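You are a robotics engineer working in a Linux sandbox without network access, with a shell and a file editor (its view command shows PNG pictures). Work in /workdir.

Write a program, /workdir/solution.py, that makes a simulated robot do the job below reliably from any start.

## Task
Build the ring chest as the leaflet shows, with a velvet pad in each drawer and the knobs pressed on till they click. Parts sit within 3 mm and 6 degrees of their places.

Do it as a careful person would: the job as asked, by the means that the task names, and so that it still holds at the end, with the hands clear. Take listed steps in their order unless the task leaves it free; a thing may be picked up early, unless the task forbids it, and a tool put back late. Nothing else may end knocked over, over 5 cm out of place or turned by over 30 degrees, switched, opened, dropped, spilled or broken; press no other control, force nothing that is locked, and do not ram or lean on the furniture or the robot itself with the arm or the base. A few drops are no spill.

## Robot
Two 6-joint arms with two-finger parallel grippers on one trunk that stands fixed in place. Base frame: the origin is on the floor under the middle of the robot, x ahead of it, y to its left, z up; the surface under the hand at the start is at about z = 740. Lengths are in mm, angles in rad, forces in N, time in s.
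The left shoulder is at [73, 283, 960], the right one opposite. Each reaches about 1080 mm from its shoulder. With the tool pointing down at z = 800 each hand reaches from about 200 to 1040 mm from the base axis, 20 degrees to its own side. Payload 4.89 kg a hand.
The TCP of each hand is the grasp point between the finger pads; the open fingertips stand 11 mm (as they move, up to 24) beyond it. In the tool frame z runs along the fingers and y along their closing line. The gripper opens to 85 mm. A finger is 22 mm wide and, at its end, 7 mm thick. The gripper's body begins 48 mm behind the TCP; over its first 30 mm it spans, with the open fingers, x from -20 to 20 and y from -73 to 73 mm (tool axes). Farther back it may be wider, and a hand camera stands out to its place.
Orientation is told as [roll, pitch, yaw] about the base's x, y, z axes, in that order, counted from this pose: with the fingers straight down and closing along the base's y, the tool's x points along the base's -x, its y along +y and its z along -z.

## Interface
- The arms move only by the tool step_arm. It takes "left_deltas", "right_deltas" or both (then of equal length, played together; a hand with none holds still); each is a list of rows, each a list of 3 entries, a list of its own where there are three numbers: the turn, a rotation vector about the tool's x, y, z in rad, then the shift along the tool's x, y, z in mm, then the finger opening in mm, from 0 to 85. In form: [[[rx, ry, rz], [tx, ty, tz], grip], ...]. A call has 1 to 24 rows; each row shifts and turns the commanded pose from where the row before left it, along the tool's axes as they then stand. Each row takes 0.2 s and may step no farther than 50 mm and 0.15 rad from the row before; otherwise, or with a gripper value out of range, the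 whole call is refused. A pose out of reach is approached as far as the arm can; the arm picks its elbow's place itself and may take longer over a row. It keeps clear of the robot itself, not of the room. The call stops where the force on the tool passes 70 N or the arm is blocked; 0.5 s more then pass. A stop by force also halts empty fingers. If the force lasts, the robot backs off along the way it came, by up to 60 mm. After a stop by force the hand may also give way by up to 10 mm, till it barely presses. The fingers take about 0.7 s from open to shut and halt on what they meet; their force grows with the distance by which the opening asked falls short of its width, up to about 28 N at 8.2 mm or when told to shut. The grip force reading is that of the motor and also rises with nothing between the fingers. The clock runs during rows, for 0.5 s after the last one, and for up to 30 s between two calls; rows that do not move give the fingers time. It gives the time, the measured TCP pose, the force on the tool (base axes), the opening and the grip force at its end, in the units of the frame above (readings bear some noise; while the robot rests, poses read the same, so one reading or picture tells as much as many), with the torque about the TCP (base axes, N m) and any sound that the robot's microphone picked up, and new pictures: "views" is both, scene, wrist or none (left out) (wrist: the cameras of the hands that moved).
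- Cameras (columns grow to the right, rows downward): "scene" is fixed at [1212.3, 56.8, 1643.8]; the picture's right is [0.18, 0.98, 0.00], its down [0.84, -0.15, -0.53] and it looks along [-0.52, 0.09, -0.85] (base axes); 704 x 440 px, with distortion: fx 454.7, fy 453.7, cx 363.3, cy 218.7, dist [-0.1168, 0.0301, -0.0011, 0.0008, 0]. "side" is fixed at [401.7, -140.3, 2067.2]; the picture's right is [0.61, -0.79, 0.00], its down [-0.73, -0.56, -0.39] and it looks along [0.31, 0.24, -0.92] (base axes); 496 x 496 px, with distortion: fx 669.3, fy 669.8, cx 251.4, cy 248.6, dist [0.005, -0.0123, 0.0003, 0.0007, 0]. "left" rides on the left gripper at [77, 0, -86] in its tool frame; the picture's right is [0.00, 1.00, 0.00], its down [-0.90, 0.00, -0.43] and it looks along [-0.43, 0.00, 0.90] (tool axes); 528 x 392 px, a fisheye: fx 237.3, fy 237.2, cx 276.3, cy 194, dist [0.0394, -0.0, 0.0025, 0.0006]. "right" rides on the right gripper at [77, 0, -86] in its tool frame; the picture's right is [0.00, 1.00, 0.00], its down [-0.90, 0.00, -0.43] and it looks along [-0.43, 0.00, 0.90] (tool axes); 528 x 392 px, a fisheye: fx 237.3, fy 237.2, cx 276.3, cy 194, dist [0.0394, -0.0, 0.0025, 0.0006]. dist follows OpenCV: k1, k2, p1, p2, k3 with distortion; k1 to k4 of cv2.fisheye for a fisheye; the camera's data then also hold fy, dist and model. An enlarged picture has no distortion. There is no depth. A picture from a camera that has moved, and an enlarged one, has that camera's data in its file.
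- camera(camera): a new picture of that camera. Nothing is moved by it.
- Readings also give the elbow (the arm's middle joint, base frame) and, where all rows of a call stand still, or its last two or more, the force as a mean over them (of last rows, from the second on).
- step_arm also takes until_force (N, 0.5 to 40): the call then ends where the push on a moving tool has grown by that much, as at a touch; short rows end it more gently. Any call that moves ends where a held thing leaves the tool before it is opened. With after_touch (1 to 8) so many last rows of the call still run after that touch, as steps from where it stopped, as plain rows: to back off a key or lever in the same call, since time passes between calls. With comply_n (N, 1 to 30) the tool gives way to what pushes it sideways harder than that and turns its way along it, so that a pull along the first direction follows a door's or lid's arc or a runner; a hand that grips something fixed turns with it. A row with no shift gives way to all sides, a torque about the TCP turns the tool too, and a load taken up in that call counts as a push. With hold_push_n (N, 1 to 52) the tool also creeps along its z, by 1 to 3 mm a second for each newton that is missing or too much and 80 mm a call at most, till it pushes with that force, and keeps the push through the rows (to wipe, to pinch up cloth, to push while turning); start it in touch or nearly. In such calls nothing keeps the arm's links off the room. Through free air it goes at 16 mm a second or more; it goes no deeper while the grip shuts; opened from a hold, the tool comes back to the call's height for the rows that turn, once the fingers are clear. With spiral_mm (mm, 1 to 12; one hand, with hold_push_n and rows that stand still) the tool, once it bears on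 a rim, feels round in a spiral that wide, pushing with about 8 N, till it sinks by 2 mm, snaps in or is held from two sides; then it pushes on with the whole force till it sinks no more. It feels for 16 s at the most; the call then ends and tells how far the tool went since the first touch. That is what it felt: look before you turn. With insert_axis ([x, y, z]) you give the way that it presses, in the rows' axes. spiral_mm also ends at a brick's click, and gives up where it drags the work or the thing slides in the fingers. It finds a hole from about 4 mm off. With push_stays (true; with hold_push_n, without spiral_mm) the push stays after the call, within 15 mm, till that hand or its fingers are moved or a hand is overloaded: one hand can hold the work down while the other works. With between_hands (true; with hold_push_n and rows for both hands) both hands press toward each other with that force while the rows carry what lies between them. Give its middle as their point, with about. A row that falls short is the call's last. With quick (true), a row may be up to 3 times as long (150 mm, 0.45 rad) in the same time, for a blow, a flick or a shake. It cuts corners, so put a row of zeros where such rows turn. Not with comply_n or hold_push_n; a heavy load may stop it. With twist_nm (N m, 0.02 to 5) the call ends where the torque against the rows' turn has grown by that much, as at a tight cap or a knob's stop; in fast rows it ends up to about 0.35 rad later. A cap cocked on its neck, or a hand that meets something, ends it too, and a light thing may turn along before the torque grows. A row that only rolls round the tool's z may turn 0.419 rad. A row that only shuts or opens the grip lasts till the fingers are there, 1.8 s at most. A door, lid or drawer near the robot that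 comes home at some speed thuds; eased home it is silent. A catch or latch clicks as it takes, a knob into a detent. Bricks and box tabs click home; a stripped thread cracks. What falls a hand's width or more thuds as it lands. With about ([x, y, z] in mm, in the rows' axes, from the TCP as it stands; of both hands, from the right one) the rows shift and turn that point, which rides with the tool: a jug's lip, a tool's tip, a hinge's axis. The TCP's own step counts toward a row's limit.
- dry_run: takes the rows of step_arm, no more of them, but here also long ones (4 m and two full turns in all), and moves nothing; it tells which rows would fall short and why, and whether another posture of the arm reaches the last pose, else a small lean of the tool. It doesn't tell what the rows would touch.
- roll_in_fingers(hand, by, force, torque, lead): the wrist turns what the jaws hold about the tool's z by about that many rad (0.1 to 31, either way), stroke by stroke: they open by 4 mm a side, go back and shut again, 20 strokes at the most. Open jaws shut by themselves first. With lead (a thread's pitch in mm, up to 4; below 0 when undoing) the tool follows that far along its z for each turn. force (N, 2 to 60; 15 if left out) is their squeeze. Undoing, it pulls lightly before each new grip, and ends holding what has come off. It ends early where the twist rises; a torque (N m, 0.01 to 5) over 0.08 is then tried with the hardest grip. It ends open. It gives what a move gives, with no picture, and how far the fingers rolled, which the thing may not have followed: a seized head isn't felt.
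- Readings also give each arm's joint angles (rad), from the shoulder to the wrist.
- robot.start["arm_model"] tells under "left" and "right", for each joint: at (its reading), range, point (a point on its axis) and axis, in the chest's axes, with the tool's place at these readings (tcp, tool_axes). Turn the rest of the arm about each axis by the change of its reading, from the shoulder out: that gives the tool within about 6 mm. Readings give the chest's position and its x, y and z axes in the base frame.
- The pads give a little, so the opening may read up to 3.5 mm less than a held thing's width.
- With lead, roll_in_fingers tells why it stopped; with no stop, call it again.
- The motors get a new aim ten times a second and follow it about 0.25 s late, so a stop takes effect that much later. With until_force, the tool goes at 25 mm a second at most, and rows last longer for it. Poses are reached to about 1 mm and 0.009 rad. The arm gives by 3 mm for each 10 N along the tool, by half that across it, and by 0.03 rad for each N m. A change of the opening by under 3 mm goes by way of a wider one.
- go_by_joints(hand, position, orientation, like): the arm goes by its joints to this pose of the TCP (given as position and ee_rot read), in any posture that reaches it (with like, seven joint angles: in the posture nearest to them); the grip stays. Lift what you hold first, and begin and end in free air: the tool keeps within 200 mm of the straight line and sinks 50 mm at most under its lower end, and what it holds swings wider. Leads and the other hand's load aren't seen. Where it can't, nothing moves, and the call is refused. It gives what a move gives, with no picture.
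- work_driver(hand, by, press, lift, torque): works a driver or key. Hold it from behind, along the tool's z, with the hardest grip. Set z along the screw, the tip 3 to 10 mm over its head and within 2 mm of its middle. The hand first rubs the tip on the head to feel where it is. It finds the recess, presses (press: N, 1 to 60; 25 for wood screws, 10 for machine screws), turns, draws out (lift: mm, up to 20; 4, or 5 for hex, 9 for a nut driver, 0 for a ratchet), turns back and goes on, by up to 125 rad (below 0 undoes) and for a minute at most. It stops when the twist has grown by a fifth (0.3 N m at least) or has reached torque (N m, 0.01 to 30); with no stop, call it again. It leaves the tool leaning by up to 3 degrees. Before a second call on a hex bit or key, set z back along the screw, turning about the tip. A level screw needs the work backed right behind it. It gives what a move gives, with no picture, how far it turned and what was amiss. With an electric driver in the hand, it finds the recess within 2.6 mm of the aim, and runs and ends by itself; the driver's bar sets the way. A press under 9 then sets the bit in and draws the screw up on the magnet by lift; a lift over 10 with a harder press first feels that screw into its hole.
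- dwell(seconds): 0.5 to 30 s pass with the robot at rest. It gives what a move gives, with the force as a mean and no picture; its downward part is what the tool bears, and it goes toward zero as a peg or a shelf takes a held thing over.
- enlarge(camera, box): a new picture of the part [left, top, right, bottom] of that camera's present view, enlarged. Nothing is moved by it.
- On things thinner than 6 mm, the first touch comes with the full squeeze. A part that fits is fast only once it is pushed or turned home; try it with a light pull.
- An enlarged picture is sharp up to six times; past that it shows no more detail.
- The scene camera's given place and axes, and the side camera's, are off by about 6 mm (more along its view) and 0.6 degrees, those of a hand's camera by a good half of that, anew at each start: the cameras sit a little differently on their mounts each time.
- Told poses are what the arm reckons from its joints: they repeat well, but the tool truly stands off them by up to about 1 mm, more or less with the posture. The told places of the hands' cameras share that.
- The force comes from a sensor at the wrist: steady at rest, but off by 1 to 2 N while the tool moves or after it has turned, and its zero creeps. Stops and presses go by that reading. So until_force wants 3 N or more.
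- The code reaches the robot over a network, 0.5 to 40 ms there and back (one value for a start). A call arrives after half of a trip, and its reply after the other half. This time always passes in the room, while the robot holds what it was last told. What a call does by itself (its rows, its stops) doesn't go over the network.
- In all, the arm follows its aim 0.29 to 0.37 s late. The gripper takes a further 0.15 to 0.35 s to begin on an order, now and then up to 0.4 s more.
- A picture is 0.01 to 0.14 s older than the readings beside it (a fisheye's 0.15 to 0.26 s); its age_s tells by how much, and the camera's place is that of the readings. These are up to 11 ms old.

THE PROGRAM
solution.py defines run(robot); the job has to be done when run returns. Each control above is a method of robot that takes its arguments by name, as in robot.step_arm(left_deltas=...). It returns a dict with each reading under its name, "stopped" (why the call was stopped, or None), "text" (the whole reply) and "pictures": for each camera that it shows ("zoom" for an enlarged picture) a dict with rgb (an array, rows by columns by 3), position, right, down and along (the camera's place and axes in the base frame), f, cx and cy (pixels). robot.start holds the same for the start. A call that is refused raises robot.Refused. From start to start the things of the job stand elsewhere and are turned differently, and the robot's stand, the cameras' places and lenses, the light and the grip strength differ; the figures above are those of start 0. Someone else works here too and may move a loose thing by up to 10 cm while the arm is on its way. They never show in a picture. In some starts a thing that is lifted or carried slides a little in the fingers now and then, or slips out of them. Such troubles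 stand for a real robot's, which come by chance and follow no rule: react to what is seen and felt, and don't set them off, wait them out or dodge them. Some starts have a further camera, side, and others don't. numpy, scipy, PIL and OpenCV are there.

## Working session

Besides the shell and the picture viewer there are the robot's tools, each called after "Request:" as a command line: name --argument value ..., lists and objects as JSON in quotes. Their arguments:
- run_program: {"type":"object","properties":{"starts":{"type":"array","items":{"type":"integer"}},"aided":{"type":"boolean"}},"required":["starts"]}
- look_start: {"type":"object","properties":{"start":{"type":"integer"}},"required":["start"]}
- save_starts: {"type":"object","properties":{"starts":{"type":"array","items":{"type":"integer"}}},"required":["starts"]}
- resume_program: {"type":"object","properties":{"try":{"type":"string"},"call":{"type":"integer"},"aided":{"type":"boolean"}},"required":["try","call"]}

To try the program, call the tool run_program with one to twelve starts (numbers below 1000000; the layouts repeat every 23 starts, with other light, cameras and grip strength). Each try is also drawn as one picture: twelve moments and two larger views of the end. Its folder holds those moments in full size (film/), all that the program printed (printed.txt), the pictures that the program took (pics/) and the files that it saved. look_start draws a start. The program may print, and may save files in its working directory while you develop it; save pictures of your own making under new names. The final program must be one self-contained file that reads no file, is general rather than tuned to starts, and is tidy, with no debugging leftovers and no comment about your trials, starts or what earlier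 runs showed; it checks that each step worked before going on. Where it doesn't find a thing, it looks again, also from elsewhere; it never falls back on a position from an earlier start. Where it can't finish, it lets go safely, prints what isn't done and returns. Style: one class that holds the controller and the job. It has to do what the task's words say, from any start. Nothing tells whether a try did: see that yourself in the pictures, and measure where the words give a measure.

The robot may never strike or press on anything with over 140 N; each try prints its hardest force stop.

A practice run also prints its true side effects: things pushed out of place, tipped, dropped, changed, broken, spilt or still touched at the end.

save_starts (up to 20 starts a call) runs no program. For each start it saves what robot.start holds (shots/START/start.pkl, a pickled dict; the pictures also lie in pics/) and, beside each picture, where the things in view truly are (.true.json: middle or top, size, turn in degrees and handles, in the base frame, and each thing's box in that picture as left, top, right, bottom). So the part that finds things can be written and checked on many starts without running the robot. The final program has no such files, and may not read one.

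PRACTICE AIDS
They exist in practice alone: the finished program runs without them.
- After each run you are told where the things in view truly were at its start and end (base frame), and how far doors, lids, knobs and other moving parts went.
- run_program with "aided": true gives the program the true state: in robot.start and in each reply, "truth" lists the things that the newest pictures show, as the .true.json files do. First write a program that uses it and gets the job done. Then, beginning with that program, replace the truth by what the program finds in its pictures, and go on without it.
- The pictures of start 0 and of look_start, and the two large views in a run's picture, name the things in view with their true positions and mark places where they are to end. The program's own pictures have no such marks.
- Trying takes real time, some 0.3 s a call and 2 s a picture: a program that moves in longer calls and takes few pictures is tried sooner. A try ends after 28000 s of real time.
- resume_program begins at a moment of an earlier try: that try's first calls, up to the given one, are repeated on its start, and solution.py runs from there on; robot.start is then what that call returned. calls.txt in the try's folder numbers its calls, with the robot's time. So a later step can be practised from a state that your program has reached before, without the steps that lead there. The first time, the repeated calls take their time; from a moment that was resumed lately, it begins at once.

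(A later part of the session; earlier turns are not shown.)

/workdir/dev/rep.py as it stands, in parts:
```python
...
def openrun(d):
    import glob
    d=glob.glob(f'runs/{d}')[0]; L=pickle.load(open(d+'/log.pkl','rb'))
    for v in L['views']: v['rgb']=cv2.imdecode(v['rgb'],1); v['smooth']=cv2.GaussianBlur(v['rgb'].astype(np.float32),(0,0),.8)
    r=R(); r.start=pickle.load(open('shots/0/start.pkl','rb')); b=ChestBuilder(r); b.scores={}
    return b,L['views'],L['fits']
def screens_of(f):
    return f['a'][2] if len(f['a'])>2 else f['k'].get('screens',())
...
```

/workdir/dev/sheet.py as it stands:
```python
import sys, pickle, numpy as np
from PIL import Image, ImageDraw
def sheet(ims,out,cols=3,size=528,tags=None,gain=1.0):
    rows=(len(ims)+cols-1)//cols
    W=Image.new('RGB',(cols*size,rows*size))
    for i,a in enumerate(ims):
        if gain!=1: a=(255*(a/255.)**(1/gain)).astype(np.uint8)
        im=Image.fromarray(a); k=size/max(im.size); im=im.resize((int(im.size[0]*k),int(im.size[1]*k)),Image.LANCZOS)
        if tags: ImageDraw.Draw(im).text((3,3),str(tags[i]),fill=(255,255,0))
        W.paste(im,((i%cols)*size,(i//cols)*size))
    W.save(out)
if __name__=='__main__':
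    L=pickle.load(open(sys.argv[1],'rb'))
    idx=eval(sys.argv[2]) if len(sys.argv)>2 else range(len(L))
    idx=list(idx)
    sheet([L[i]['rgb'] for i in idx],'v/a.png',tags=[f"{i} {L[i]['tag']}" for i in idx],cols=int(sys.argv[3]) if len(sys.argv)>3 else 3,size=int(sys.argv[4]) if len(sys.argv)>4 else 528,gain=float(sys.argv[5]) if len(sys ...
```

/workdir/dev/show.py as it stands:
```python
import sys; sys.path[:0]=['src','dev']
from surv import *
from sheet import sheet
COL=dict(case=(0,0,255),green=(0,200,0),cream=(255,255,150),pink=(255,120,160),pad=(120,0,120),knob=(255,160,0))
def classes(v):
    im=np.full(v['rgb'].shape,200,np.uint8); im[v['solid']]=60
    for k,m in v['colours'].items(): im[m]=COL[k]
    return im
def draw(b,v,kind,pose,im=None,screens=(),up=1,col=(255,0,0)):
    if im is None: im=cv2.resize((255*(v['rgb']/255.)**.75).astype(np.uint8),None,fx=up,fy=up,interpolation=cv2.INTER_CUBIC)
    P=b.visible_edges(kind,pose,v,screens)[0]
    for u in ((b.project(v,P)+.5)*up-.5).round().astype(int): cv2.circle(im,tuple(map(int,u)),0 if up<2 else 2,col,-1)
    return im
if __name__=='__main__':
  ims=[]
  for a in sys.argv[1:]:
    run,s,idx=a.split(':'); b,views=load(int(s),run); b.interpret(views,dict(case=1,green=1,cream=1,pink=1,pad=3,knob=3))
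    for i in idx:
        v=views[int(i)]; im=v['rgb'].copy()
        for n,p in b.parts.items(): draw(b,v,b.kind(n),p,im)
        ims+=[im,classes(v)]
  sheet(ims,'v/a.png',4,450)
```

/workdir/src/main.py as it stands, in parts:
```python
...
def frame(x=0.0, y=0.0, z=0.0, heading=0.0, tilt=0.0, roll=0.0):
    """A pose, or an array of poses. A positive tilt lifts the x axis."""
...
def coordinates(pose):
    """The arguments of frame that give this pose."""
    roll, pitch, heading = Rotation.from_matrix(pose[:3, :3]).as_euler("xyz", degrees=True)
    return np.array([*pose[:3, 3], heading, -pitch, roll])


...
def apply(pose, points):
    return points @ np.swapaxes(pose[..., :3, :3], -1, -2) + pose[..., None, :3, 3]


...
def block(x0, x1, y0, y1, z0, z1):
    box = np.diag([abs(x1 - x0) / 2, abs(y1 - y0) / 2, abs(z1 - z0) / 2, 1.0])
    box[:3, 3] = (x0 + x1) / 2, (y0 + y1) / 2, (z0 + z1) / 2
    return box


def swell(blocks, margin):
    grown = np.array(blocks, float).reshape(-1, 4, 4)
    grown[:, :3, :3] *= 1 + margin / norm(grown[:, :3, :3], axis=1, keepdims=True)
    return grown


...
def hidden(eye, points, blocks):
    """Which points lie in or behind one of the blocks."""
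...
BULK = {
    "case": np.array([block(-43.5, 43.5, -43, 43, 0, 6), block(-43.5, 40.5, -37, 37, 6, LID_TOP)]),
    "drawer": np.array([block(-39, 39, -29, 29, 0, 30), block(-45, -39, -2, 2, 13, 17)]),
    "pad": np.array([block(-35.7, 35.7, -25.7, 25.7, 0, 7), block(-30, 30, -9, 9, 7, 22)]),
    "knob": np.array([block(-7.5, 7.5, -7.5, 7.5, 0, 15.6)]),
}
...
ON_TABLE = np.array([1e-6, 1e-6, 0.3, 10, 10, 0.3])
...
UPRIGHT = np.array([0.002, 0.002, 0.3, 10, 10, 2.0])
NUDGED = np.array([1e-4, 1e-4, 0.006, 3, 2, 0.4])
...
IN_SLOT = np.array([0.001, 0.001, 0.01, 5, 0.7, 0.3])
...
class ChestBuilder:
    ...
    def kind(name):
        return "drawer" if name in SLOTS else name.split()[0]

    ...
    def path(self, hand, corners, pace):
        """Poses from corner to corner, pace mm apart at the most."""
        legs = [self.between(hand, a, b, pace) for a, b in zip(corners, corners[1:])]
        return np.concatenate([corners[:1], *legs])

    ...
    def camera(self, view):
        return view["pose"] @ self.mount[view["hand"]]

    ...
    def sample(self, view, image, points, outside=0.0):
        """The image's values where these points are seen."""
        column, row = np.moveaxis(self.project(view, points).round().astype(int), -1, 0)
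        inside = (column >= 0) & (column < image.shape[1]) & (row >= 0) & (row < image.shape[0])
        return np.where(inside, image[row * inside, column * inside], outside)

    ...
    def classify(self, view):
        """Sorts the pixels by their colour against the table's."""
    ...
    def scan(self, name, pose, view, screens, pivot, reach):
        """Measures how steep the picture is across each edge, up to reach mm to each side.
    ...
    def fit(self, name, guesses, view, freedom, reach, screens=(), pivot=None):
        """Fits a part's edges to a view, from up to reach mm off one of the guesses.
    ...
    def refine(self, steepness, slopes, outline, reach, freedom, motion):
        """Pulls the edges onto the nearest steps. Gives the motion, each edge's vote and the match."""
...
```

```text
truly, at the start (base frame, mm): ring chest case middle [892.0, 157.0, 796.0], turned -70.0 degrees; ring drawer middle [720.0, 341.0, 755.0], turned -98.0 degrees; velvet ring pad middle [739.0, -205.0, 751.0], turned -67.0 degrees; ring drawer middle [854.0, 477.0, 755.0], turned -72.0 degrees; velvet ring pad middle [715.0, 98.0, 751.0], turned 60.0 degrees; ring drawer middle [905.0, 275.0, 755.0], turned -120.0 degrees; velvet ring pad middle [854.0, -140.0, 751.0], turned 60.0 degrees; brass drawer knob middle [791.0, 174.0, 748.0], turned 42.0 degrees; brass drawer knob middle [788.0, 8.0, 748.0], turned -64.0 degrees; brass drawer knob middle [709.0, -22.0, 748.0], turned 53.0 degrees
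truly, at the end (base frame, mm): ring chest case middle [807.0, 78.0, 796.0], turned -105.0 degrees; ring drawer middle [800.0, 80.0, 761.0], turned -105.0 degrees; velvet ring pad middle [804.0, 80.0, 829.0], turned -105.0 degrees; ring drawer middle [800.0, 80.0, 795.0], turned -105.0 degrees; velvet ring pad middle [803.0, 79.0, 760.0], turned 75.0 degrees; ring drawer middle [800.0, 80.0, 830.0], turned -105.0 degrees; velvet ring pad middle [803.0, 79.0, 794.0], turned 75.0 degrees; brass drawer knob middle [757.0, 91.0, 795.0], turned -105.0 degrees; brass drawer knob middle [758.0, 92.0, 761.0], turned 75.0 degrees; brass drawer knob middle [757.0, 92.0, 830.0], turned -105.0 degrees
                                                                                                                                                                                                                                                                                                                                                                                                                                                                                                                                                                                                                                                                                                                                                                                                                                                                                                                                                                                                                                                                                                                                                                                                                                                                                                                                                                                                                                                                                                                                                                                                                                                                                                                                                                 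                                                                                                                                                                                                                                                                                                                                                                                                                                                                                                                                                                                                                                                                                                                                                                                                                   
END 3 3 3 1369

start 71: the program ran to its end; ended at 1039 s after 414 calls; force stops 0; side effects: none; picture: runs/033_start71/film.png
truly, at the start (base frame, mm): ring chest case middle [929.0, 216.0, 796.0], turned -96.0 degrees; ring drawer middle [815.0, 280.0, 755.0], turned -85.0 degrees; velvet ring pad middle [714.0, 169.0, 751.0], turned -27.0 degrees; ring drawer middle [700.0, 293.0, 755.0], turned -58.0 degrees; velvet ring pad middle [723.0, -234.0, 751.0], turned -34.0 degrees; ring drawer middle [948.0, 381.0, 755.0], turned -115.0 degrees; velvet ring pad middle [864.0, 7.0, 751.0], turned 136.0 degrees; brass drawer knob middle [779.0, 135.0, 748.0], turned -170.0 degrees; brass drawer knob middle [935.0, -174.0, 748.0], turned -36.0 degrees; brass drawer knob middle [792.0, 15.0, 748.0], turned -152.0 degrees
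truly, at the end (base frame, mm): ring chest case middle [807.0, -82.0, 796.0], turned -120.0 degrees; ring drawer middle [801.0, -78.0, 761.0], turned -120.0 degrees; velvet ring pad middle [803.0, -81.0, 760.0], turned -120.0 degrees; ring drawer middle [800.0, -78.0, 795.0], turned -120.0 degrees; velvet ring pad middle [803.0, -79.0, 829.0], turned 60.0 degrees; ring drawer middle [800.0, -78.0, 830.0], turned -120.0 degrees; velvet ring pad middle [803.0, -79.0, 794.0], turned -120.0 degrees; brass drawer knob middle [762.0, -56.0, 795.0], turned 60.0 degrees; brass drawer knob middle [762.0, -56.0, 830.0], turned 60.0 degrees; brass drawer knob middle [762.0, -56.0, 761.0], turned 60.0 degrees
                                                                                                                                                                                                                                                                                                                                                                                                                                                                                                                                                                                                                                                                                                                                                                                                                                                                                                                                                                                                                                                                                                                                                                                                                                                                                                                                                                                                                                                                                                                                                                                                                                                                                                                                                         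                                                                                                                                                                                                                                                                                                                                                                                                                                                                                                                                                                                                                                                                                                                                                                                                                           
END 3 3 3 1415

start 72: the program ran to its end; ended at 991 s after 407 calls; force stops 0; side effects: none; picture: runs/033_start72/film.png
truly, at the start (base frame, mm): ring chest case middle [801.0, 233.0, 796.0], turned 138.0 degrees; ring drawer middle [696.0, 355.0, 755.0], turned -108.0 degrees; velvet ring pad middle [954.0, -62.0, 751.0], turned -88.0 degrees; ring drawer middle [731.0, 449.0, 755.0], turned -93.0 degrees; velvet ring pad middle [761.0, 65.0, 751.0], turned 133.0 degrees; ring drawer middle [846.0, 401.0, 755.0], turned -113.0 degrees; velvet ring pad middle [796.0, -159.0, 751.0], turned -95.0 degrees; brass drawer knob middle [893.0, 192.0, 748.0], turned 62.0 degrees; brass drawer knob middle [699.0, -122.0, 748.0], turned -64.0 degrees; brass drawer knob middle [683.0, 19.0, 748.0], turned -179.0 degrees
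truly, at the end (base frame, mm): ring chest case middle [806.0, 155.0, 796.0], turned -136.0 degrees; ring drawer middle [801.0, 160.0, 761.0], turned -136.0 degrees; velvet ring pad middle [803.0, 157.0, 829.0], turned -136.0 degrees; ring drawer middle [801.0, 160.0, 795.0], turned -136.0 degrees; velvet ring pad middle [804.0, 158.0, 760.0], turned 44.0 degrees; ring drawer middle [801.0, 160.0, 830.0], turned -136.0 degrees; velvet ring pad middle [802.0, 158.0, 794.0], turned -135.0 degrees; brass drawer knob middle [771.0, 192.0, 761.0], turned -136.0 degrees; brass drawer knob middle [771.0, 192.0, 830.0], turned 44.0 degrees; brass drawer knob middle [770.0, 192.0, 795.0], turned -136.0 degrees
                                                                                                                                                                                                                                                                                                                                                                                                                                                                                                                                                                                                                                                                                                                                                                                                                                                                                                                                                                                                                                                                                                                                                                                                                                                                                                                                                                                                                                                                                                                                                                                                                                                                                                                                                     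                                                                                                                                                                                                                                                                                                                                                                                                                                                                                                                                                                                                                                                                                                                                                                                                                               
END 3 3 3 1430

start 73: the program ran to its end; ended at 986 s after 401 calls; force stops 0; side effects: none; picture: runs/033_start73/film.png
truly, at the start (base frame, mm): ring chest case middle [880.0, 252.0, 796.0], turned 135.0 degrees; ring drawer middle [738.0, 330.0, 755.0], turned -81.0 degrees; velvet ring pad middle [750.0, 40.0, 751.0], turned -119.0 degrees; ring drawer middle [864.0, 474.0, 755.0], turned -87.0 degrees; velvet ring pad middle [940.0, -288.0, 751.0], turned -91.0 degrees; ring drawer middle [892.0, 388.0, 755.0], turned -99.0 degrees; velvet ring pad middle [699.0, -115.0, 751.0], turned -78.0 degrees; brass drawer knob middle [631.0, 118.0, 748.0], turned -117.0 degrees; brass drawer knob middle [831.0, -98.0, 748.0], turned 136.0 degrees; brass drawer knob middle [876.0, 71.0, 748.0], turned -84.0 degrees
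truly, at the end (base frame, mm): ring chest case middle [827.0, 136.0, 796.0], turned -136.0 degrees; ring drawer middle [822.0, 141.0, 761.0], turned -136.0 degrees; velvet ring pad middle [824.0, 139.0, 760.0], turned -136.0 degrees; ring drawer middle [822.0, 141.0, 795.0], turned -136.0 degrees; velvet ring pad middle [824.0, 139.0, 829.0], turned -136.0 degrees; ring drawer middle [822.0, 141.0, 830.0], turned -136.0 degrees; velvet ring pad middle [824.0, 139.0, 794.0], turned -136.0 degrees; brass drawer knob middle [791.0, 172.0, 795.0], turned -135.0 degrees; brass drawer knob middle [792.0, 173.0, 830.0], turned 44.0 degrees; brass drawer knob middle [791.0, 172.0, 761.0], turned 44.0 degrees
                                                                                                                                                                                                                                                                                                                                                                                                                                                                                                                                                                                                                                                                                                                                                                                                                                                                                                                                                                                                                                                                                                                                                                                                                                                                                                                                                                                                                                                                                                                                                                                                                                                                                                                                                     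                                                                                                                                                                                                                                                                                                                                                                                                                                                                                                                                                                                                                                                                                                                                                                                                                               
END 3 3 3 1423
```

```bash
cd /workdir; cp src/main.py dev/main_033.py; for s in 62 63 64 65 66 68 69 70 71 72 73; do echo "$s: $(grep spiral runs/033_start$s/printed.txt | sed 's/.*spiral//; s/ s .*//' | tr '\n' ' ') $(grep -E 'Trouble|Not done' runs/033_start$s/printed.txt | tr '\n' ';')"; done; grep -nE "=====|Trouble|Not done|survey|spiral|proud" runs/033_start67/printed.txt | cut -c1-230 | head -60
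```

```text
62:  [49.84  0.38 -0.33] 13.3  [50.08  0.55  0.17] 13.3  [50.48 -0.19  0.38] 13.1  
63:  [49.    0.11 -0.08] 10.2  [42.71 -0.    0.91] 13.1  [41.51  0.02 -0.37] 13.2  Trouble: the green isn't where it was seen;Trouble: the knob 0 slipped out of the fingers;
64:  [47.11  0.47  0.14] 13.2  [50.09 -0.04 -0.22] 13.1  [48.82 -0.03 -0.1 ] 13.2  Trouble: the fingers didn't close on the pad 0;
65:  [49.32 -0.34 -0.1 ] 13.2  [42.82 -0.23 -0.11] 13.2  [45.74  0.26  0.09] 13.3  
66:  [41.37 -0.33  0.62] 13.3  [41.37 -0.13  0.45] 13.4  [49.98  0.69  0.95] 10.6  
68:  [56.63  2.18  0.94] 25.9  [50.84  0.43  0.37] 13.2  [52.41 -0.91 -0.61] 25.2  Trouble: the green isn't where it was seen;
69:  [51.92 -0.9  -0.59] 25.2  [49.13  0.32  0.31] 10.9  [53.97  1.09  2.03] 25.2  
70:  [45.74  0.22 -0.01] 13.1  [43.71  0.14  0.05] 13.1  [48.53  0.41 -0.65] 11.6  
71:  [43.72  0.24  0.11] 13.2  [42.43  0.01 -0.48] 13.2  [41.63  0.06 -0.63] 13.3  
72:  [46.1  -0.31  0.31] 13.3  [45.61  0.15 -0.52] 13.3  [45.12  0.02 -0.1 ] 13.3  
73:  [46.46 -0.25  0.43] 13.2  [45.47 -0.22  0.58] 13.2  [44.48  0.12 -0.48] 13.4  
1:#10 t=17.2 survey [0, 3] case(823,65,103) green(876,199,-9) cream(736,340,-13) pink(880,359,-1) pad0(831,-74,-35) pad1(899,-196,-19) pad2(683,167,-83) knob0(671,-2,-0) knob1(1014,182,-0) knob2(923,282,-0) 
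12:#38 t=78.6 survey [12, 15] case(826,62,102) green(871,197,-9) cream(732,338,-14) pink(880,356,-1) pad0(902,-193,-19) pad1(834,-74,-34) pad2(679,166,-83) knob0(1013,175,0) knob1(665,-4,0) knob2(921,280,0) 
13:#38 t=78.6 ===== the pad in the green drawer 105
25:#67 t=140.7 survey [20, 23] case(825,62,102) green(871,197,-9) cream(732,338,-14) pink(879,356,-1) pad0(902,-193,-18) pad1(834,-74,-34) knob0(1013,175,0) knob1(665,-4,0) knob2(919,280,0) {'green'}
26:#67 t=140.7 ===== the green drawer in the case 181
45:#103 t=234.8    spiral [44.69  0.24 -0.25] 13.0 s [1.7, -0.1, 0.4] None
48:Trouble: the case isn't where it was seen
49:#126 t=277.1 survey [31, 34] case(878,35,-45) cream(732,338,-14) pink(878,356,-2) pad0(834,-74,-34) pad1(903,-193,-18) knob0(665,-4,0) knob1(1014,175,-0) knob2(919,280,0) 
50:#126 t=277.1 ===== the green drawer in the case 352
59:Trouble: the green drawer isn't seen in its slot
60:#149 t=324.0 survey [37, 40] case(878,41,-59) cream(732,338,-14) pink(880,356,-1) pad0(834,-74,-34) pad1(902,-193,-18) knob0(666,-4,0) knob1(922,280,-0) knob2(1013,176,0) 
61:#149 t=324.0 ===== the green drawer in the case 411
65:#152 t=334.9   proud 1.9 green
66:Trouble: the left hand fell short of its goal
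67:#167 t=365.3 survey [42, 45] case(880,39,-57) cream(732,338,-14) pink(880,355,-1) pad0(902,-193,-18) pad1(833,-74,-34) knob0(1013,175,0) knob1(665,-4,0) knob2(919,280,-0) 
68:#167 t=365.3 ===== the green drawer in the case 459
72:#170 t=375.8   proud 1.9 green
78:#184 t=409.7   proud 1.9 green
84:#199 t=445.1   proud 2.0 green
90:#215 t=482.1   proud 1.9 green
96:#230 t=517.8   proud 1.8 green
99:Trouble: a drawer doesn't go home
100:#253 t=569.9 survey [51, 54] case(881,39,-57) cream(732,338,-14) pink(877,355,-1) pad0(834,-75,-34) pad1(902,-193,-19) knob0(1013,175,0) knob1(919,280,0) knob2(666,-4,0) 
101:#253 t=569.9 ===== the green drawer in the case 662
105:#256 t=580.5   proud 1.9 green
111:#270 t=613.9   proud 1.9 green
117:#284 t=648.2   proud 1.9 green
123:#299 t=684.1   proud 1.9 green
129:#313 t=717.8   proud 1.9 green
132:Trouble: a drawer doesn't go home
133:#335 t=768.7 survey [60, 63] case(882,39,-57) cream(732,338,-14) pink(878,355,-1) pad0(902,-193,-19) pad1(834,-75,-34) knob0(1013,175,0) knob1(665,-4,0) knob2(919,280,0) 
134:#335 t=768.7 ===== the green drawer in the case 862
138:#338 t=779.6   proud 2.0 green
144:#352 t=813.4   proud -0.1 green
145:#362 t=834.0 survey [66, 69] case(882,39,-57) cream(732,338,-14) pink(879,356,-1) pad0(903,-193,-19) pad1(834,-74,-34) knob0(665,-4,0) knob1(919,281,-0) knob2(1013,175,0) 
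146:#362 t=834.0 ===== the pad in the cream drawer 936
153:Trouble: the cream isn't where it was seen
156:#389 t=901.0 survey [72, 75] case(882,39,-57) cream(698,372,-15) pink(877,356,-2) pad0(902,-193,-19) pad1(834,-74,-34) knob0(665,-3,0) knob1(922,280,-0) knob2(1015,176,-0) 
157:#389 t=901.0 ===== the pad in the cream drawer 1007
167:Trouble: the pad stopped 27 mm above the drawer's floor
170:#421 t=978.8 survey [79, 82] case(881,40,-57) cream(714,375,-13) pink(878,356,-1) pad0(902,-193,-19) pad1(831,-76,-36) knob0(1013,176,0) knob1(919,281,0) knob2(665,-4,0) 
171:#421 t=978.8 ===== the pad in the cream drawer 1134
181:Trouble: the pad stopped 27 mm above the drawer's floor
184:#452 t=1056.4 survey [86, 89] case(882,40,-57) cream(695,380,-14) pink(878,356,-1) pad0(834,-75,-35) pad1(902,-193,-19) knob0(1013,175,0) knob1(666,-4,-0) knob2(919,281,0) 
185:#452 t=1056.4 ===== the pad in the cream drawer 1237
197:#481 t=1120.7 survey [94, 97] case(882,40,-57) cream(719,375,-10) pink(878,356,-1) pad0(902,-193,-19) knob0(1014,175,0) knob1(665,-4,0) knob2(921,280,0) {'cream'}
198:#481 t=1120.7 ===== the cream drawer in the case 1305
206:Trouble: the cream isn't seen in the fingers
209:#517 t=1201.5 survey [101, 104] case(882,40,-57) cream(691,381,-14) pink(878,356,-1) pad0(903,-193,-18) knob0(1013,175,0) knob1(665,-4,0) knob2(922,280,0) {'cream'}
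210:#517 t=1201.5 ===== the cream drawer in the case 1398
221:#539 t=1264.6    spiral [46.27 -0.28 -0.08] 13.0 s [2.8, 0.1, 2.3] None
226:#551 t=1288.7   proud 0.2 cream
229:#551 t=1288.7   proud 2.1 green
235:#565 t=1324.0   proud 0.2 cream
238:#565 t=1324.0   proud 2.0 green
244:#579 t=1359.0   proud 0.2 cream
247:#579 t=1359.0   proud 2.0 green
253:#593 t=1393.0   proud 0.1 cream
256:#593 t=1393.0   proud 0.0 green
257:#603 t=1414.8 survey [113, 116] case(882,39,-57) pink(880,356,-1) pad0(902,-193,-18) knob0(1013,175,0) knob1(665,-4,0) knob2(921,280,-0) 
```

View /workdir/runs/033_start67/film.png

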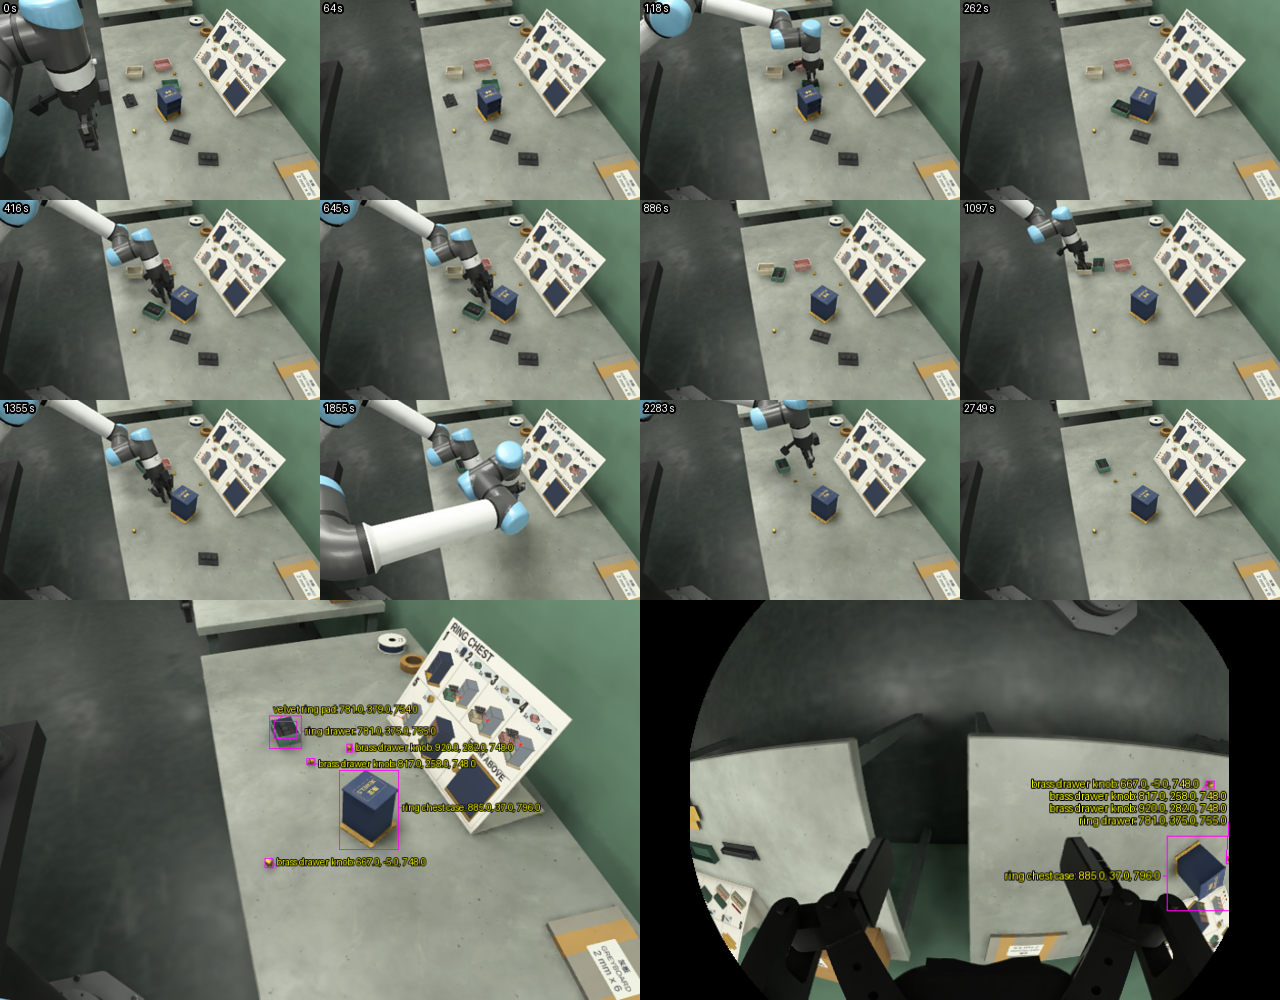

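```bash
cd /workdir; sed -n 26,68p runs/033_start67/printed.txt | cut -c1-200; OMP_NUM_THREADS=1 python3 - <<'EOF'
import sys; sys.path[:0]=['src','dev']
from rep import *
b,V,F=openrun('033_start67')
for i,f in enumerate(F[:32]):
    if 'kind' in f and i>14: print(i,f['kind'],f['views'],coordinates(f['out'][0]),round(f['out'][1],2))
EOF
```

```text
#67 t=140.7 ===== the green drawer in the case 181
#67 t=140.7 pick left case [825.27  62.31 848.12 102.01   0.     0.  ]
#70 t=152.8   fit17 case [24] match 1.00 d [ 0.4  -1.06  0.03] [-0.   -0.   -0.09]
#72 t=156.5    touch left short [-0.42 -0.4  -0.42] F [-0.1, 0.3, -0.2] False 
#74 t=160.0     lifted, width 72.5 True
#74 t=160.0 put left [820.    60.   739.42 -45.    -0.     0.  ]
#76 t=167.7    touch left short [-0.28 -0.28  1.18] F [0.2, 0.0, 0.8] True 
#80 t=172.8   fit18 case [25] match 0.97 d [ 0.33 -0.54  0.33] [ 0.16 -0.19 -0.17]
#80 t=172.8 pick left green [844.41 200.91 764.56  -9.1   25.    -0.  ]
#83 t=177.0   fit19 green [26] match 0.90 d [2.31 1.29 0.01] [ 0.   -0.   -0.37]
#85 t=180.4    touch left short [ 0.04  0.22 -0.02] F [0.3, 0.0, -0.1] False 
#87 t=183.5     lifted, width 58.0 True
#91 t=197.4    touch right short [ 3.86  0.25 11.97] F [0.1, -0.2, 0.6] True [2.0, -0.4, 1.0]
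#93 t=201.0   fit20 drawer [27] match 0.75 d [-0.21  0.29 -0.42] [ 0.2  -0.25  0.03]
#93 t=201.0   fit21 case [27] match 0.67 d [ 2.55 -2.43 -0.12] [ 0.   -0.    0.05]
#97 t=213.4   settled 4 [-0.74  0.23 -0.08] [ 0.2   0.25 -0.09]
#98 t=213.4   fit22 drawer [28] match 0.88 d [-0.63 -0.07 -2.32] [ 0.02  3.97 -0.22]
#101 t=221.8   settled 3 [ 0.25 -0.23  0.04] [-0.19  0.32  0.29]
#102 t=221.8   fit23 drawer [29] match 0.83 d [-0.01  0.01  0.02] [ 0.05 -0.03 -0.02]
#103 t=234.8    spiral [44.69  0.24 -0.25] 13.0 s [1.7, -0.1, 0.4] None
#108 t=243.1    touch left short [-22.13  -0.5   14.27] F [0.3, 0.3, -0.2] True [0.9, -1.6, 9.5]
#116 t=257.9   fit24 case [30] match 0.18 d [-1.08  0.2   0.15] [-0.02 -0.01  0.17]
Trouble: the case isn't where it was seen
#126 t=277.1 survey [31, 34] case(878,35,-45) cream(732,338,-14) pink(878,356,-2) pad0(834,-74,-34) pad1(903,-193,-18) knob0(665,-4,0) knob1(1014,175,-0) knob2(919,280,0) 
#126 t=277.1 ===== the green drawer in the case 352
#126 t=277.1 pick left case [878.35  34.81 848.46 -45.19  15.    -0.  ]
#129 t=288.3   fit26 case [35] match 0.97 d [ 0.1   1.64 -0.28] [-0.   -0.   -0.07]
#131 t=291.7    touch left short [-0.07  0.44 -0.3 ] F [0.0, 0.2, -0.3] False 
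#133 t=294.8     lifted, width 72.5 True
#133 t=294.8 put left [880.    40.   739.76 -60.    -0.     0.  ]
#135 t=298.7    touch left short [ 0.25 -0.14  0.8 ] F [-0.1, -0.1, 0.4] False 
#139 t=303.4   fit27 case [36] match 0.94 d [ 0.83 -0.42  0.48] [ 0.12 -0.17 -0.01]
#139 t=303.4   fit28 green [36] match 0.14 d [ 2.19 -0.1   0.01] [0.   0.   0.05]
Trouble: the green drawer isn't seen in its slot
#149 t=324.0 survey [37, 40] case(878,41,-59) cream(732,338,-14) pink(880,356,-1) pad0(834,-74,-34) pad1(902,-193,-18) knob0(666,-4,0) knob1(922,280,-0) knob2(1013,176,0) 
#149 t=324.0 ===== the green drawer in the case 411
#152 t=334.9   fit30 case [41] match 0.95 d [2.83 0.13 0.42] [ 0.13 -0.19 -1.41]
#152 t=334.9   fit31 green [41] match 0.52 d [-1.92  0.86  0.06] [-0.   -0.    0.09]
#152 t=334.9   fit32 knob [41] match 0.11 d [ 0.46 -0.06 -0.45] [ 0.  0. -0.]
#152 t=334.9   proud 1.9 green
Trouble: the left hand fell short of its goal
#167 t=365.3 survey [42, 45] case(880,39,-57) cream(732,338,-14) pink(880,355,-1) pad0(902,-193,-18) pad1(833,-74,-34) knob0(1013,175,0) knob1(665,-4,0) knob2(919,280,-0) 
#167 t=365.3 ===== the green drawer in the case 459
15 pad [19] [873.44 198.44 743.06  -9.54   0.15  -0.13] 0.68
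17 case [24] [826.22  62.92 739.52 101.92   0.    -0.  ] 1.0
18 case [25] [819.85  59.38 739.82 -45.17   0.19   0.16] 0.98
19 green [26] [873.65 197.53 739.5   -9.47   0.     0.  ] 0.9
20 drawer [27] [750.08 129.7  743.92 -45.11   0.35   0.46] 0.75
21 case [27] [819.93  55.86 739.37 -45.12   0.19   0.16] 0.67
22 drawer [28] [758.3  117.96 743.01 -45.41  -4.03   0.37] 0.88
23 drawer [29] [759.16 116.55 745.47 -44.85  -0.1    0.02] 0.83
24 case [30] [819.3   56.77 739.64 -44.95   0.2    0.14] 0.18
26 case [35] [879.58  35.9  739.21 -45.25   0.    -0.  ] 0.97
27 case [36] [880.06  39.07 739.97 -60.01   0.17   0.12] 0.94
28 green [36] [878.99  40.68 745.98 -59.96   0.17   0.12] 0.14
30 case [41] [879.79  38.87 739.91 -60.07   0.19   0.13] 0.95
31 green [41] [877.51  44.53 745.95 -59.99   0.19   0.13] 0.52
```

```bash
cd /workdir; OMP_NUM_THREADS=1 python3 dev/rep.py '033_start67' 18 21 22 23 24 31
```

```text
(no output)
```

View /workdir/v/a.png

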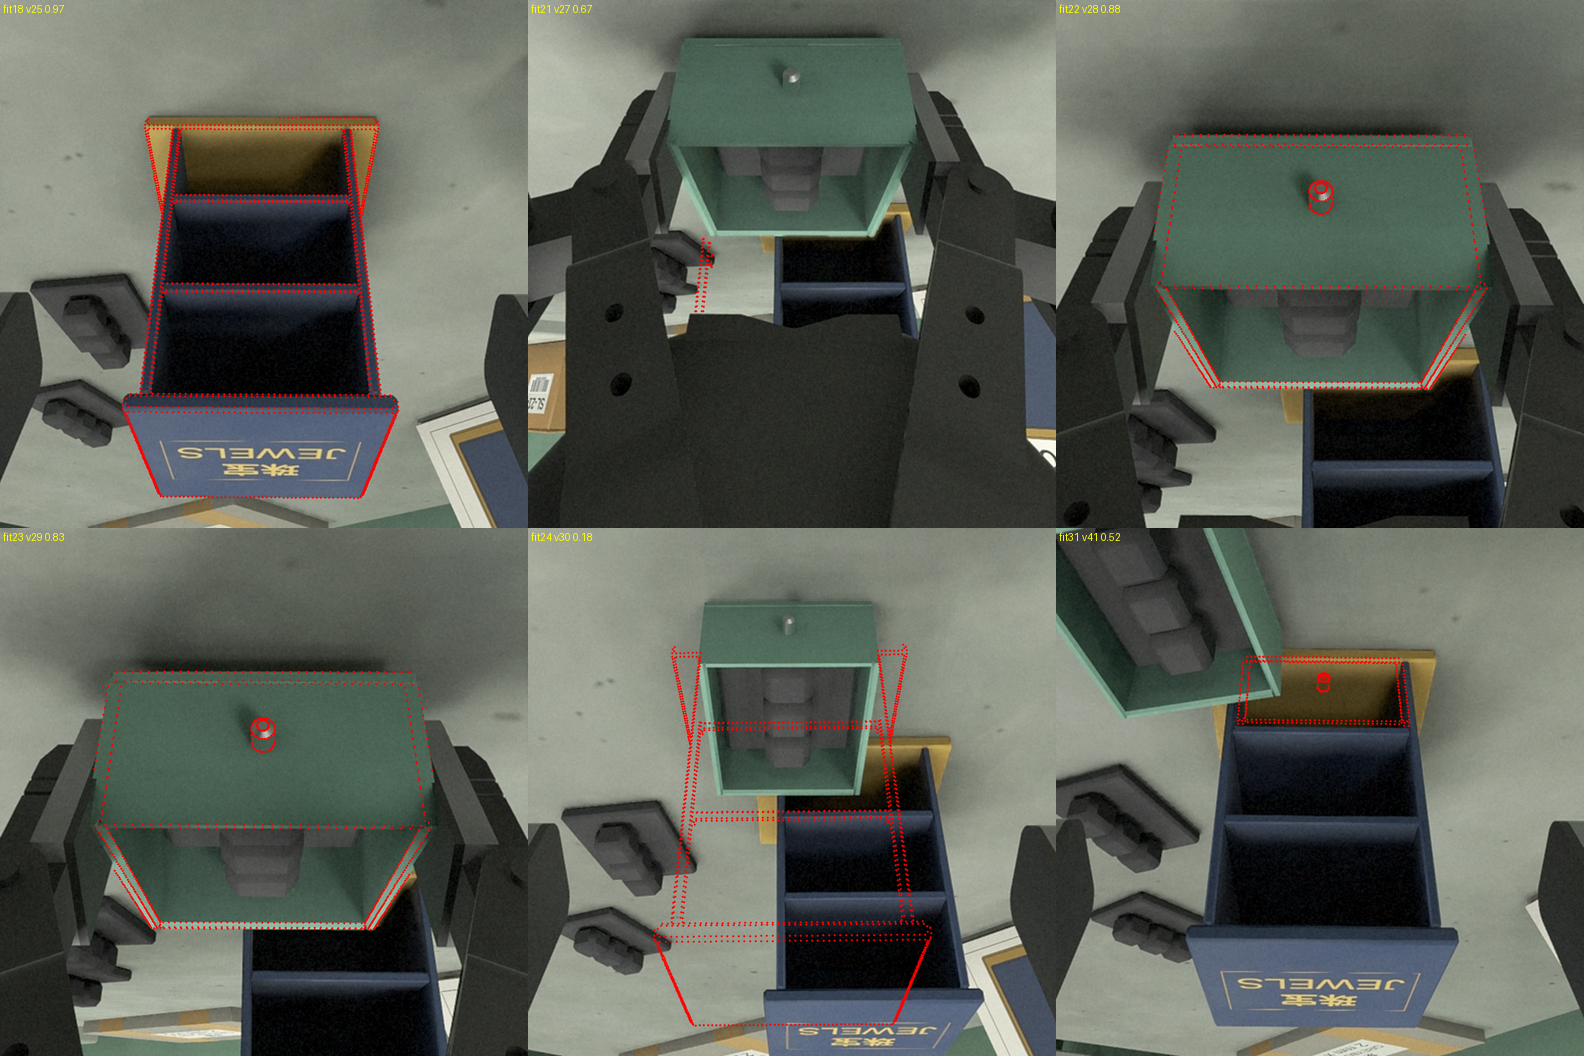

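```bash
cd /workdir; cat > dev/colchk.py <<'EOF'
import re,sys,glob,pickle
sys.path[:0]=['src','dev']
from rep import *
from multiprocessing import Pool
def load(d):
    b,V,F=openrun(d.split('/')[1]); log=pickle.load(open(d+'/log.pkl','rb')); st=log['states'][min(log['states'])]
    b.tint=st['tint']
    if 'gain' in st:
        for v in V: v['smooth']=v['smooth']*np.float32(st['gain'][v['hand']])
    return b,V,F,log
def setup(b,f):
    b.mount=dict(f['mount0']); b.level=dict(f['level']); b.hold=f.get('hold',0); b.closed=f.get('closed',set()); b.knobbed=f.get('knobbed',set())
G=np.stack(np.meshgrid(*[np.linspace(-1,1,9)]*3),-1).reshape(-1,3)
def share(b,v,mask,pts,scr):
    pts=pts[~hidden(b.camera(v)[:3,3],pts,scr)]
    s=b.sample(v,mask,pts,np.nan); return np.nanmean(s) if np.isfinite(s).any() else -1, np.isfinite(s).sum()
def one(d):
    b,V,F,log=load(d); out=[]
    for i,f in enumerate(F):
        if 'kind' not in f or len(f['a'])<2: continue
        fr=np.array(f['a'][0]); v=V[f['views'][0]]; k=b.kind(f['kind']); setup(b,f)
        tag=next((n for n,x in dict(table=ON_TABLE,up=UPRIGHT,nudged=NUDGED,slot=IN_SLOT,stud=IN_SLOT/4).items() if np.allclose(fr,x)),None)
        if not tag or k=='knob': continue
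        b.classify(v); P=f['out'][0]
        if tag in('slot','stud'):
            pts=apply(P@block(-39,-39,-24,24,5,25),G); s=share(b,v,v['colours'][f['kind']],pts,v['screens'])
        else:
            pts=apply(P@swell(BULK[k],-1.5)[k=='case'and 1 or 0],G) if k!='case' else apply(P@block(-42,36,-31,31,2,108),G)
            s=share(b,v,v['solid'],pts,v['screens'])
        out.append((d[5:],i,f['kind'].split()[0],tag,f['out'][1],*s))
    return out
if __name__=='__main__':
    ds=[d for d in sorted(sum([glob.glob('runs/'+a) for a in sys.argv[1:]],[])) if glob.glob(d+'/log.pkl')]
    with Pool(2) as p: R=sum(p.map(one,ds),[])
    for key in sorted({r[2:4] for r in R}):
        X=sorted([r for r in R if r[2:4]==key and r[4]>=.4],key=lambda r:r[5])
        good=[r for r in X if r[0]!='033_start67']
        print(key,len(X),'median %.2f'%np.median([r[5] for r in X]),'minmatch %.2f'%min(r[4] for r in good),[(r[0],r[1],round(float(r[4]),2),round(float(r[5]),2),int(r[6])) for r in good[:4]])
        print('      67:',[(r[1],round(float(r[5]),2)) for r in X if r[0]=='033_start67'][:30:3])
EOF
time OMP_NUM_THREADS=1 python3 dev/colchk.py '025*' '031*' '033*' 2>&1 | cut -c1-260
```

```text
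multiprocessing.pool.RemoteTraceback: 
"""
Traceback (most recent call last):
  File "/workdir/dev/colchk.py", line 18, in one
    b,V,F,log=load(d); out=[]
              ~~~~^^^
  File "/workdir/dev/colchk.py", line 6, in load
    b,V,F=openrun(d.split('/')[1]); log=pickle.load(open(d+'/log.pkl','rb')); st=log['states'][min(log['states'])]
                                                                                               ~~~^^^^^^^^^^^^^^^
ValueError: min() iterable argument is empty
"""

The above exception was the direct cause of the following exception:

Traceback (most recent call last):
  File "/workdir/dev/colchk.py", line 34, in <module>
    with Pool(2) as p: R=sum(p.map(one,ds),[])
                             ~~~~~^^^^^^^^
ValueError: min() iterable argument is empty
real	0m23.752s
user	0m33.465s
sys	0m7.127s
```

```bash
cd /workdir; sed -i "s#if glob.glob(d+'/log.pkl')\]#if glob.glob(d+'/log.pkl') and '=====' in open(d+'/printed.txt').read()]#" dev/colchk.py; time OMP_NUM_THREADS=1 python3 dev/colchk.py '025*' '031*' '033*' 2>&1 | cut -c1-260
```

```text
('case', 'nudged') 246 median 0.99 minmatch 0.61 [('033_start72', 75, 0.88, 0.95, 286), ('033_start62', 74, 0.77, 0.96, 259), ('025_start49', 74, 0.83, 0.96, 264), ('031_start41', 39, 0.95, 0.96, 504)]
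      67: [(21, 0.75), (267, 0.98), (208, 0.98), (220, 0.98), (180, 0.98), (160, 0.98), (176, 0.98), (172, 0.98), (343, 0.98)]
('case', 'table') 37 median 0.96 minmatch 0.81 [('031_start56', 147, 0.83, 0.92, 729), ('031_start44', 17, 0.99, 0.92, 729), ('033_start65', 17, 0.99, 0.93, 729), ('025_start49', 17, 0.99, 0.93, 729)]
      67: [(17, 0.96)]
('case', 'up') 437 median 0.97 minmatch 0.71 [('031_start41', 68, 0.84, 0.91, 729), ('031_start41', 60, 0.91, 0.95, 729), ('025_start47', 65, 0.86, 0.95, 729), ('025_start46', 70, 0.86, 0.96, 729)]
      67: [(232, 0.97), (144, 0.97), (279, 0.97), (300, 0.97), (323, 0.97), (225, 0.98), (30, 0.98), (53, 0.98), (50, 0.98), (94, 0.98)]
('cream', 'slot') 282 median 0.98 minmatch 0.61 [('033_start73', 121, 0.68, 0.8, 729), ('025_start39', 101, 0.68, 0.81, 729), ('025_start39', 109, 0.7, 0.81, 729), ('025_start39', 121, 0.7, 0.81, 729)]
      67: [(104, 0.98), (155, 0.98), (140, 0.99), (228, 0.99), (275, 0.99), (296, 0.99), (318, 0.99)]
('cream', 'stud') 32 median 0.94 minmatch 0.65 [('031_start60', 97, 0.71, 0.92, 459), ('025_start39', 95, 0.73, 0.94, 459), ('025_start42', 98, 0.73, 0.94, 459), ('025_start45', 95, 0.78, 0.94, 459)]
      67: []
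('cream', 'table') 105 median 1.00 minmatch 0.67 [('033_start65', 35, 0.9, 0.96, 729), ('031_start41', 37, 0.91, 0.97, 729), ('031_start60', 35, 0.9, 0.98, 729), ('025_start46', 38, 0.85, 0.98, 729)]
      67: [(95, 0.96), (99, 1.0)]
('green', 'slot') 329 median 0.79 minmatch 0.65 [('025_start39', 83, 0.8, 0.79, 729), ('025_start39', 91, 0.8, 0.79, 729), ('025_start39', 103, 0.76, 0.79, 729), ('025_start39', 111, 0.79, 0.79, 729)]
      67: [(35, 0.0), (44, 0.0), (54, 0.0), (63, 0.0), (106, 0.0), (121, 0.0), (157, 0.0), (230, 0.0), (277, 0.0), (298, 0.0)]
('green', 'stud') 56 median 0.88 minmatch 0.58 [('025_start49', 75, 0.77, 0.84, 405), ('025_start46', 90, 0.74, 0.87, 405), ('033_start71', 75, 0.76, 0.87, 405), ('031_start55', 92, 0.74, 0.88, 441)]
      67: [(161, 0.0), (177, 0.0), (213, 0.0), (248, 0.0), (268, 0.0), (348, 0.0), (201, 0.02), (260, 0.02)]
('green', 'table') 129 median 1.00 minmatch 0.52 [('031_start53', 24, 0.9, 0.95, 729), ('033_start65', 19, 0.89, 0.99, 729), ('033_start71', 19, 0.9, 0.99, 729), ('025_start47', 19, 0.9, 0.99, 729)]
      67: [(14, 1.0)]
('pad', 'table') 135 median 1.00 minmatch 0.48 [('031_start52', 46, 0.88, 0.95, 726), ('025_start39', 45, 0.83, 0.95, 729), ('025_start39', 10, 0.85, 1.0, 711), ('025_start39', 27, 0.81, 1.0, 712)]
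      67: [(10, 1.0), (82, 1.0), (125, 1.0)]
('pink', 'slot') 245 median 0.98 minmatch 0.59 [('031_start41', 121, 0.8, 0.73, 729), ('025_start45', 120, 0.66, 0.78, 729), ('031_start41', 69, 0.85, 0.78, 729), ('031_start44', 119, 0.75, 0.78, 729)]
      67: [(138, 0.98), (226, 0.98), (273, 0.98), (309, 0.98), (193, 0.99), (324, 0.99)]
('pink', 'stud') 32 median 0.94 minmatch 0.68 [('031_start41', 117, 0.85, 0.84, 459), ('025_start46', 130, 0.78, 0.88, 459), ('033_start62', 115, 0.78, 0.9, 459), ('025_start40', 115, 0.78, 0.92, 459)]
      67: []
('pink', 'table') 102 median 1.00 minmatch 0.61 [('033_start72', 55, 0.89, 0.97, 729), ('025_start42', 57, 0.88, 0.97, 729), ('025_start42', 53, 0.86, 0.99, 725), ('025_start47', 49, 0.81, 0.99, 725)]
      67: [(127, 0.99)]
real	0m22.760s
user	0m37.443s
sys	0m5.954s
```

```bash
cd /workdir; cat > dev/falsefit.py <<'EOF'
import sys; sys.path[:0]=['src','dev']
from colchk import *
def one(d):
    b,V,F,log=load(d); out=[]; rng=np.random.default_rng(int(d[-2:]))
    for i,f in enumerate(F):
        if f.get('kind')!='case' or len(f['a'])<2 or not np.allclose(f['a'][0],NUDGED) or '033_start67' in d: continue
        v=V[f['views'][0]]; setup(b,f); b.classify(v); P=f['out'][0]; P0=np.reshape(f['pose'],(-1,4,4))[0]
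        scr=screens_of(f); own=[k for k in range(len(scr)) if np.allclose(scr[k],swell(P0@block(-40,34,-28.8,28.8,7,105),1.5)[0],atol=1.5)]
        for r in (0,8,15,30,60):
            a=rng.uniform(0,6.28); T=frame(r*np.cos(a),r*np.sin(a)); s=scr.copy(); s[own]=T@s[own]
            Q,m=b.fit('case',T@f['pose'],v,NUDGED,5,s) if r else f['out']
            s[own]=Q@inv(P0)@scr[own]
            try: m2=b.refine(*b.scan('case',Q,v,s,Q,.3),NUDGED,np.zeros(6))[2]
            except LookupError: m2=0
            sh=share(b,v,v['solid'],apply(Q@block(-42,36,-31,31,2,108),G),v['screens'])[0]
            out.append((d[5:],i,r,norm((Q-P)[:3,3]),m,m2,sh,(inv(P)@Q)[0,3],(inv(P)@Q)[1,3]))
    return out
if __name__=='__main__':
    ds=[d for d in sorted(sum([glob.glob('runs/'+a) for a in sys.argv[1:]],[])) if glob.glob(d+'/log.pkl')]
    with Pool(2) as p: R=sum(p.map(one,ds),[])
    pickle.dump(R,open('/tmp/ff.pkl','wb'))
    for r in (0,8,15,30,60):
        X=np.array([x[3:] for x in R if x[2]==r]); bad=X[:,0]>2.5
        if not r: print('true: min match %.2f rematch %.2f share %.2f'%tuple(X[:,1:4].min(0))); continue
        print(r,len(X),'wrong',bad.sum(),'accepted now',(bad&(X[:,1]>=.4)).sum(),'+share',(bad&(X[:,1]>=.4)&(X[:,3]>=.87)).sum(),'rematch',(bad&(X[:,2]>=.4)).sum(),'both',(bad&(X[:,2]>=.4)&(X[:,3]>=.87)).sum(),'both.5',(bad&(X[:,2]>=.5)&(X[:,3]>=.87)).sum())
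EOF
time OMP_NUM_THREADS=1 python3 dev/falsefit.py '033*' 2>&1 | cut -c1-260
```

```text
true: min match 0.68 rematch 0.69 share 0.95
8 66 wrong 10 accepted now 10 +share 10 rematch 10 both 10 both.5 10
15 66 wrong 57 accepted now 26 +share 26 rematch 26 both 26 both.5 16
30 66 wrong 66 accepted now 13 +share 13 rematch 10 both 9 both.5 5
60 66 wrong 66 accepted now 7 +share 3 rematch 1 both 1 both.5 1
real	3m43.467s
user	6m44.527s
sys	0m3.096s
```

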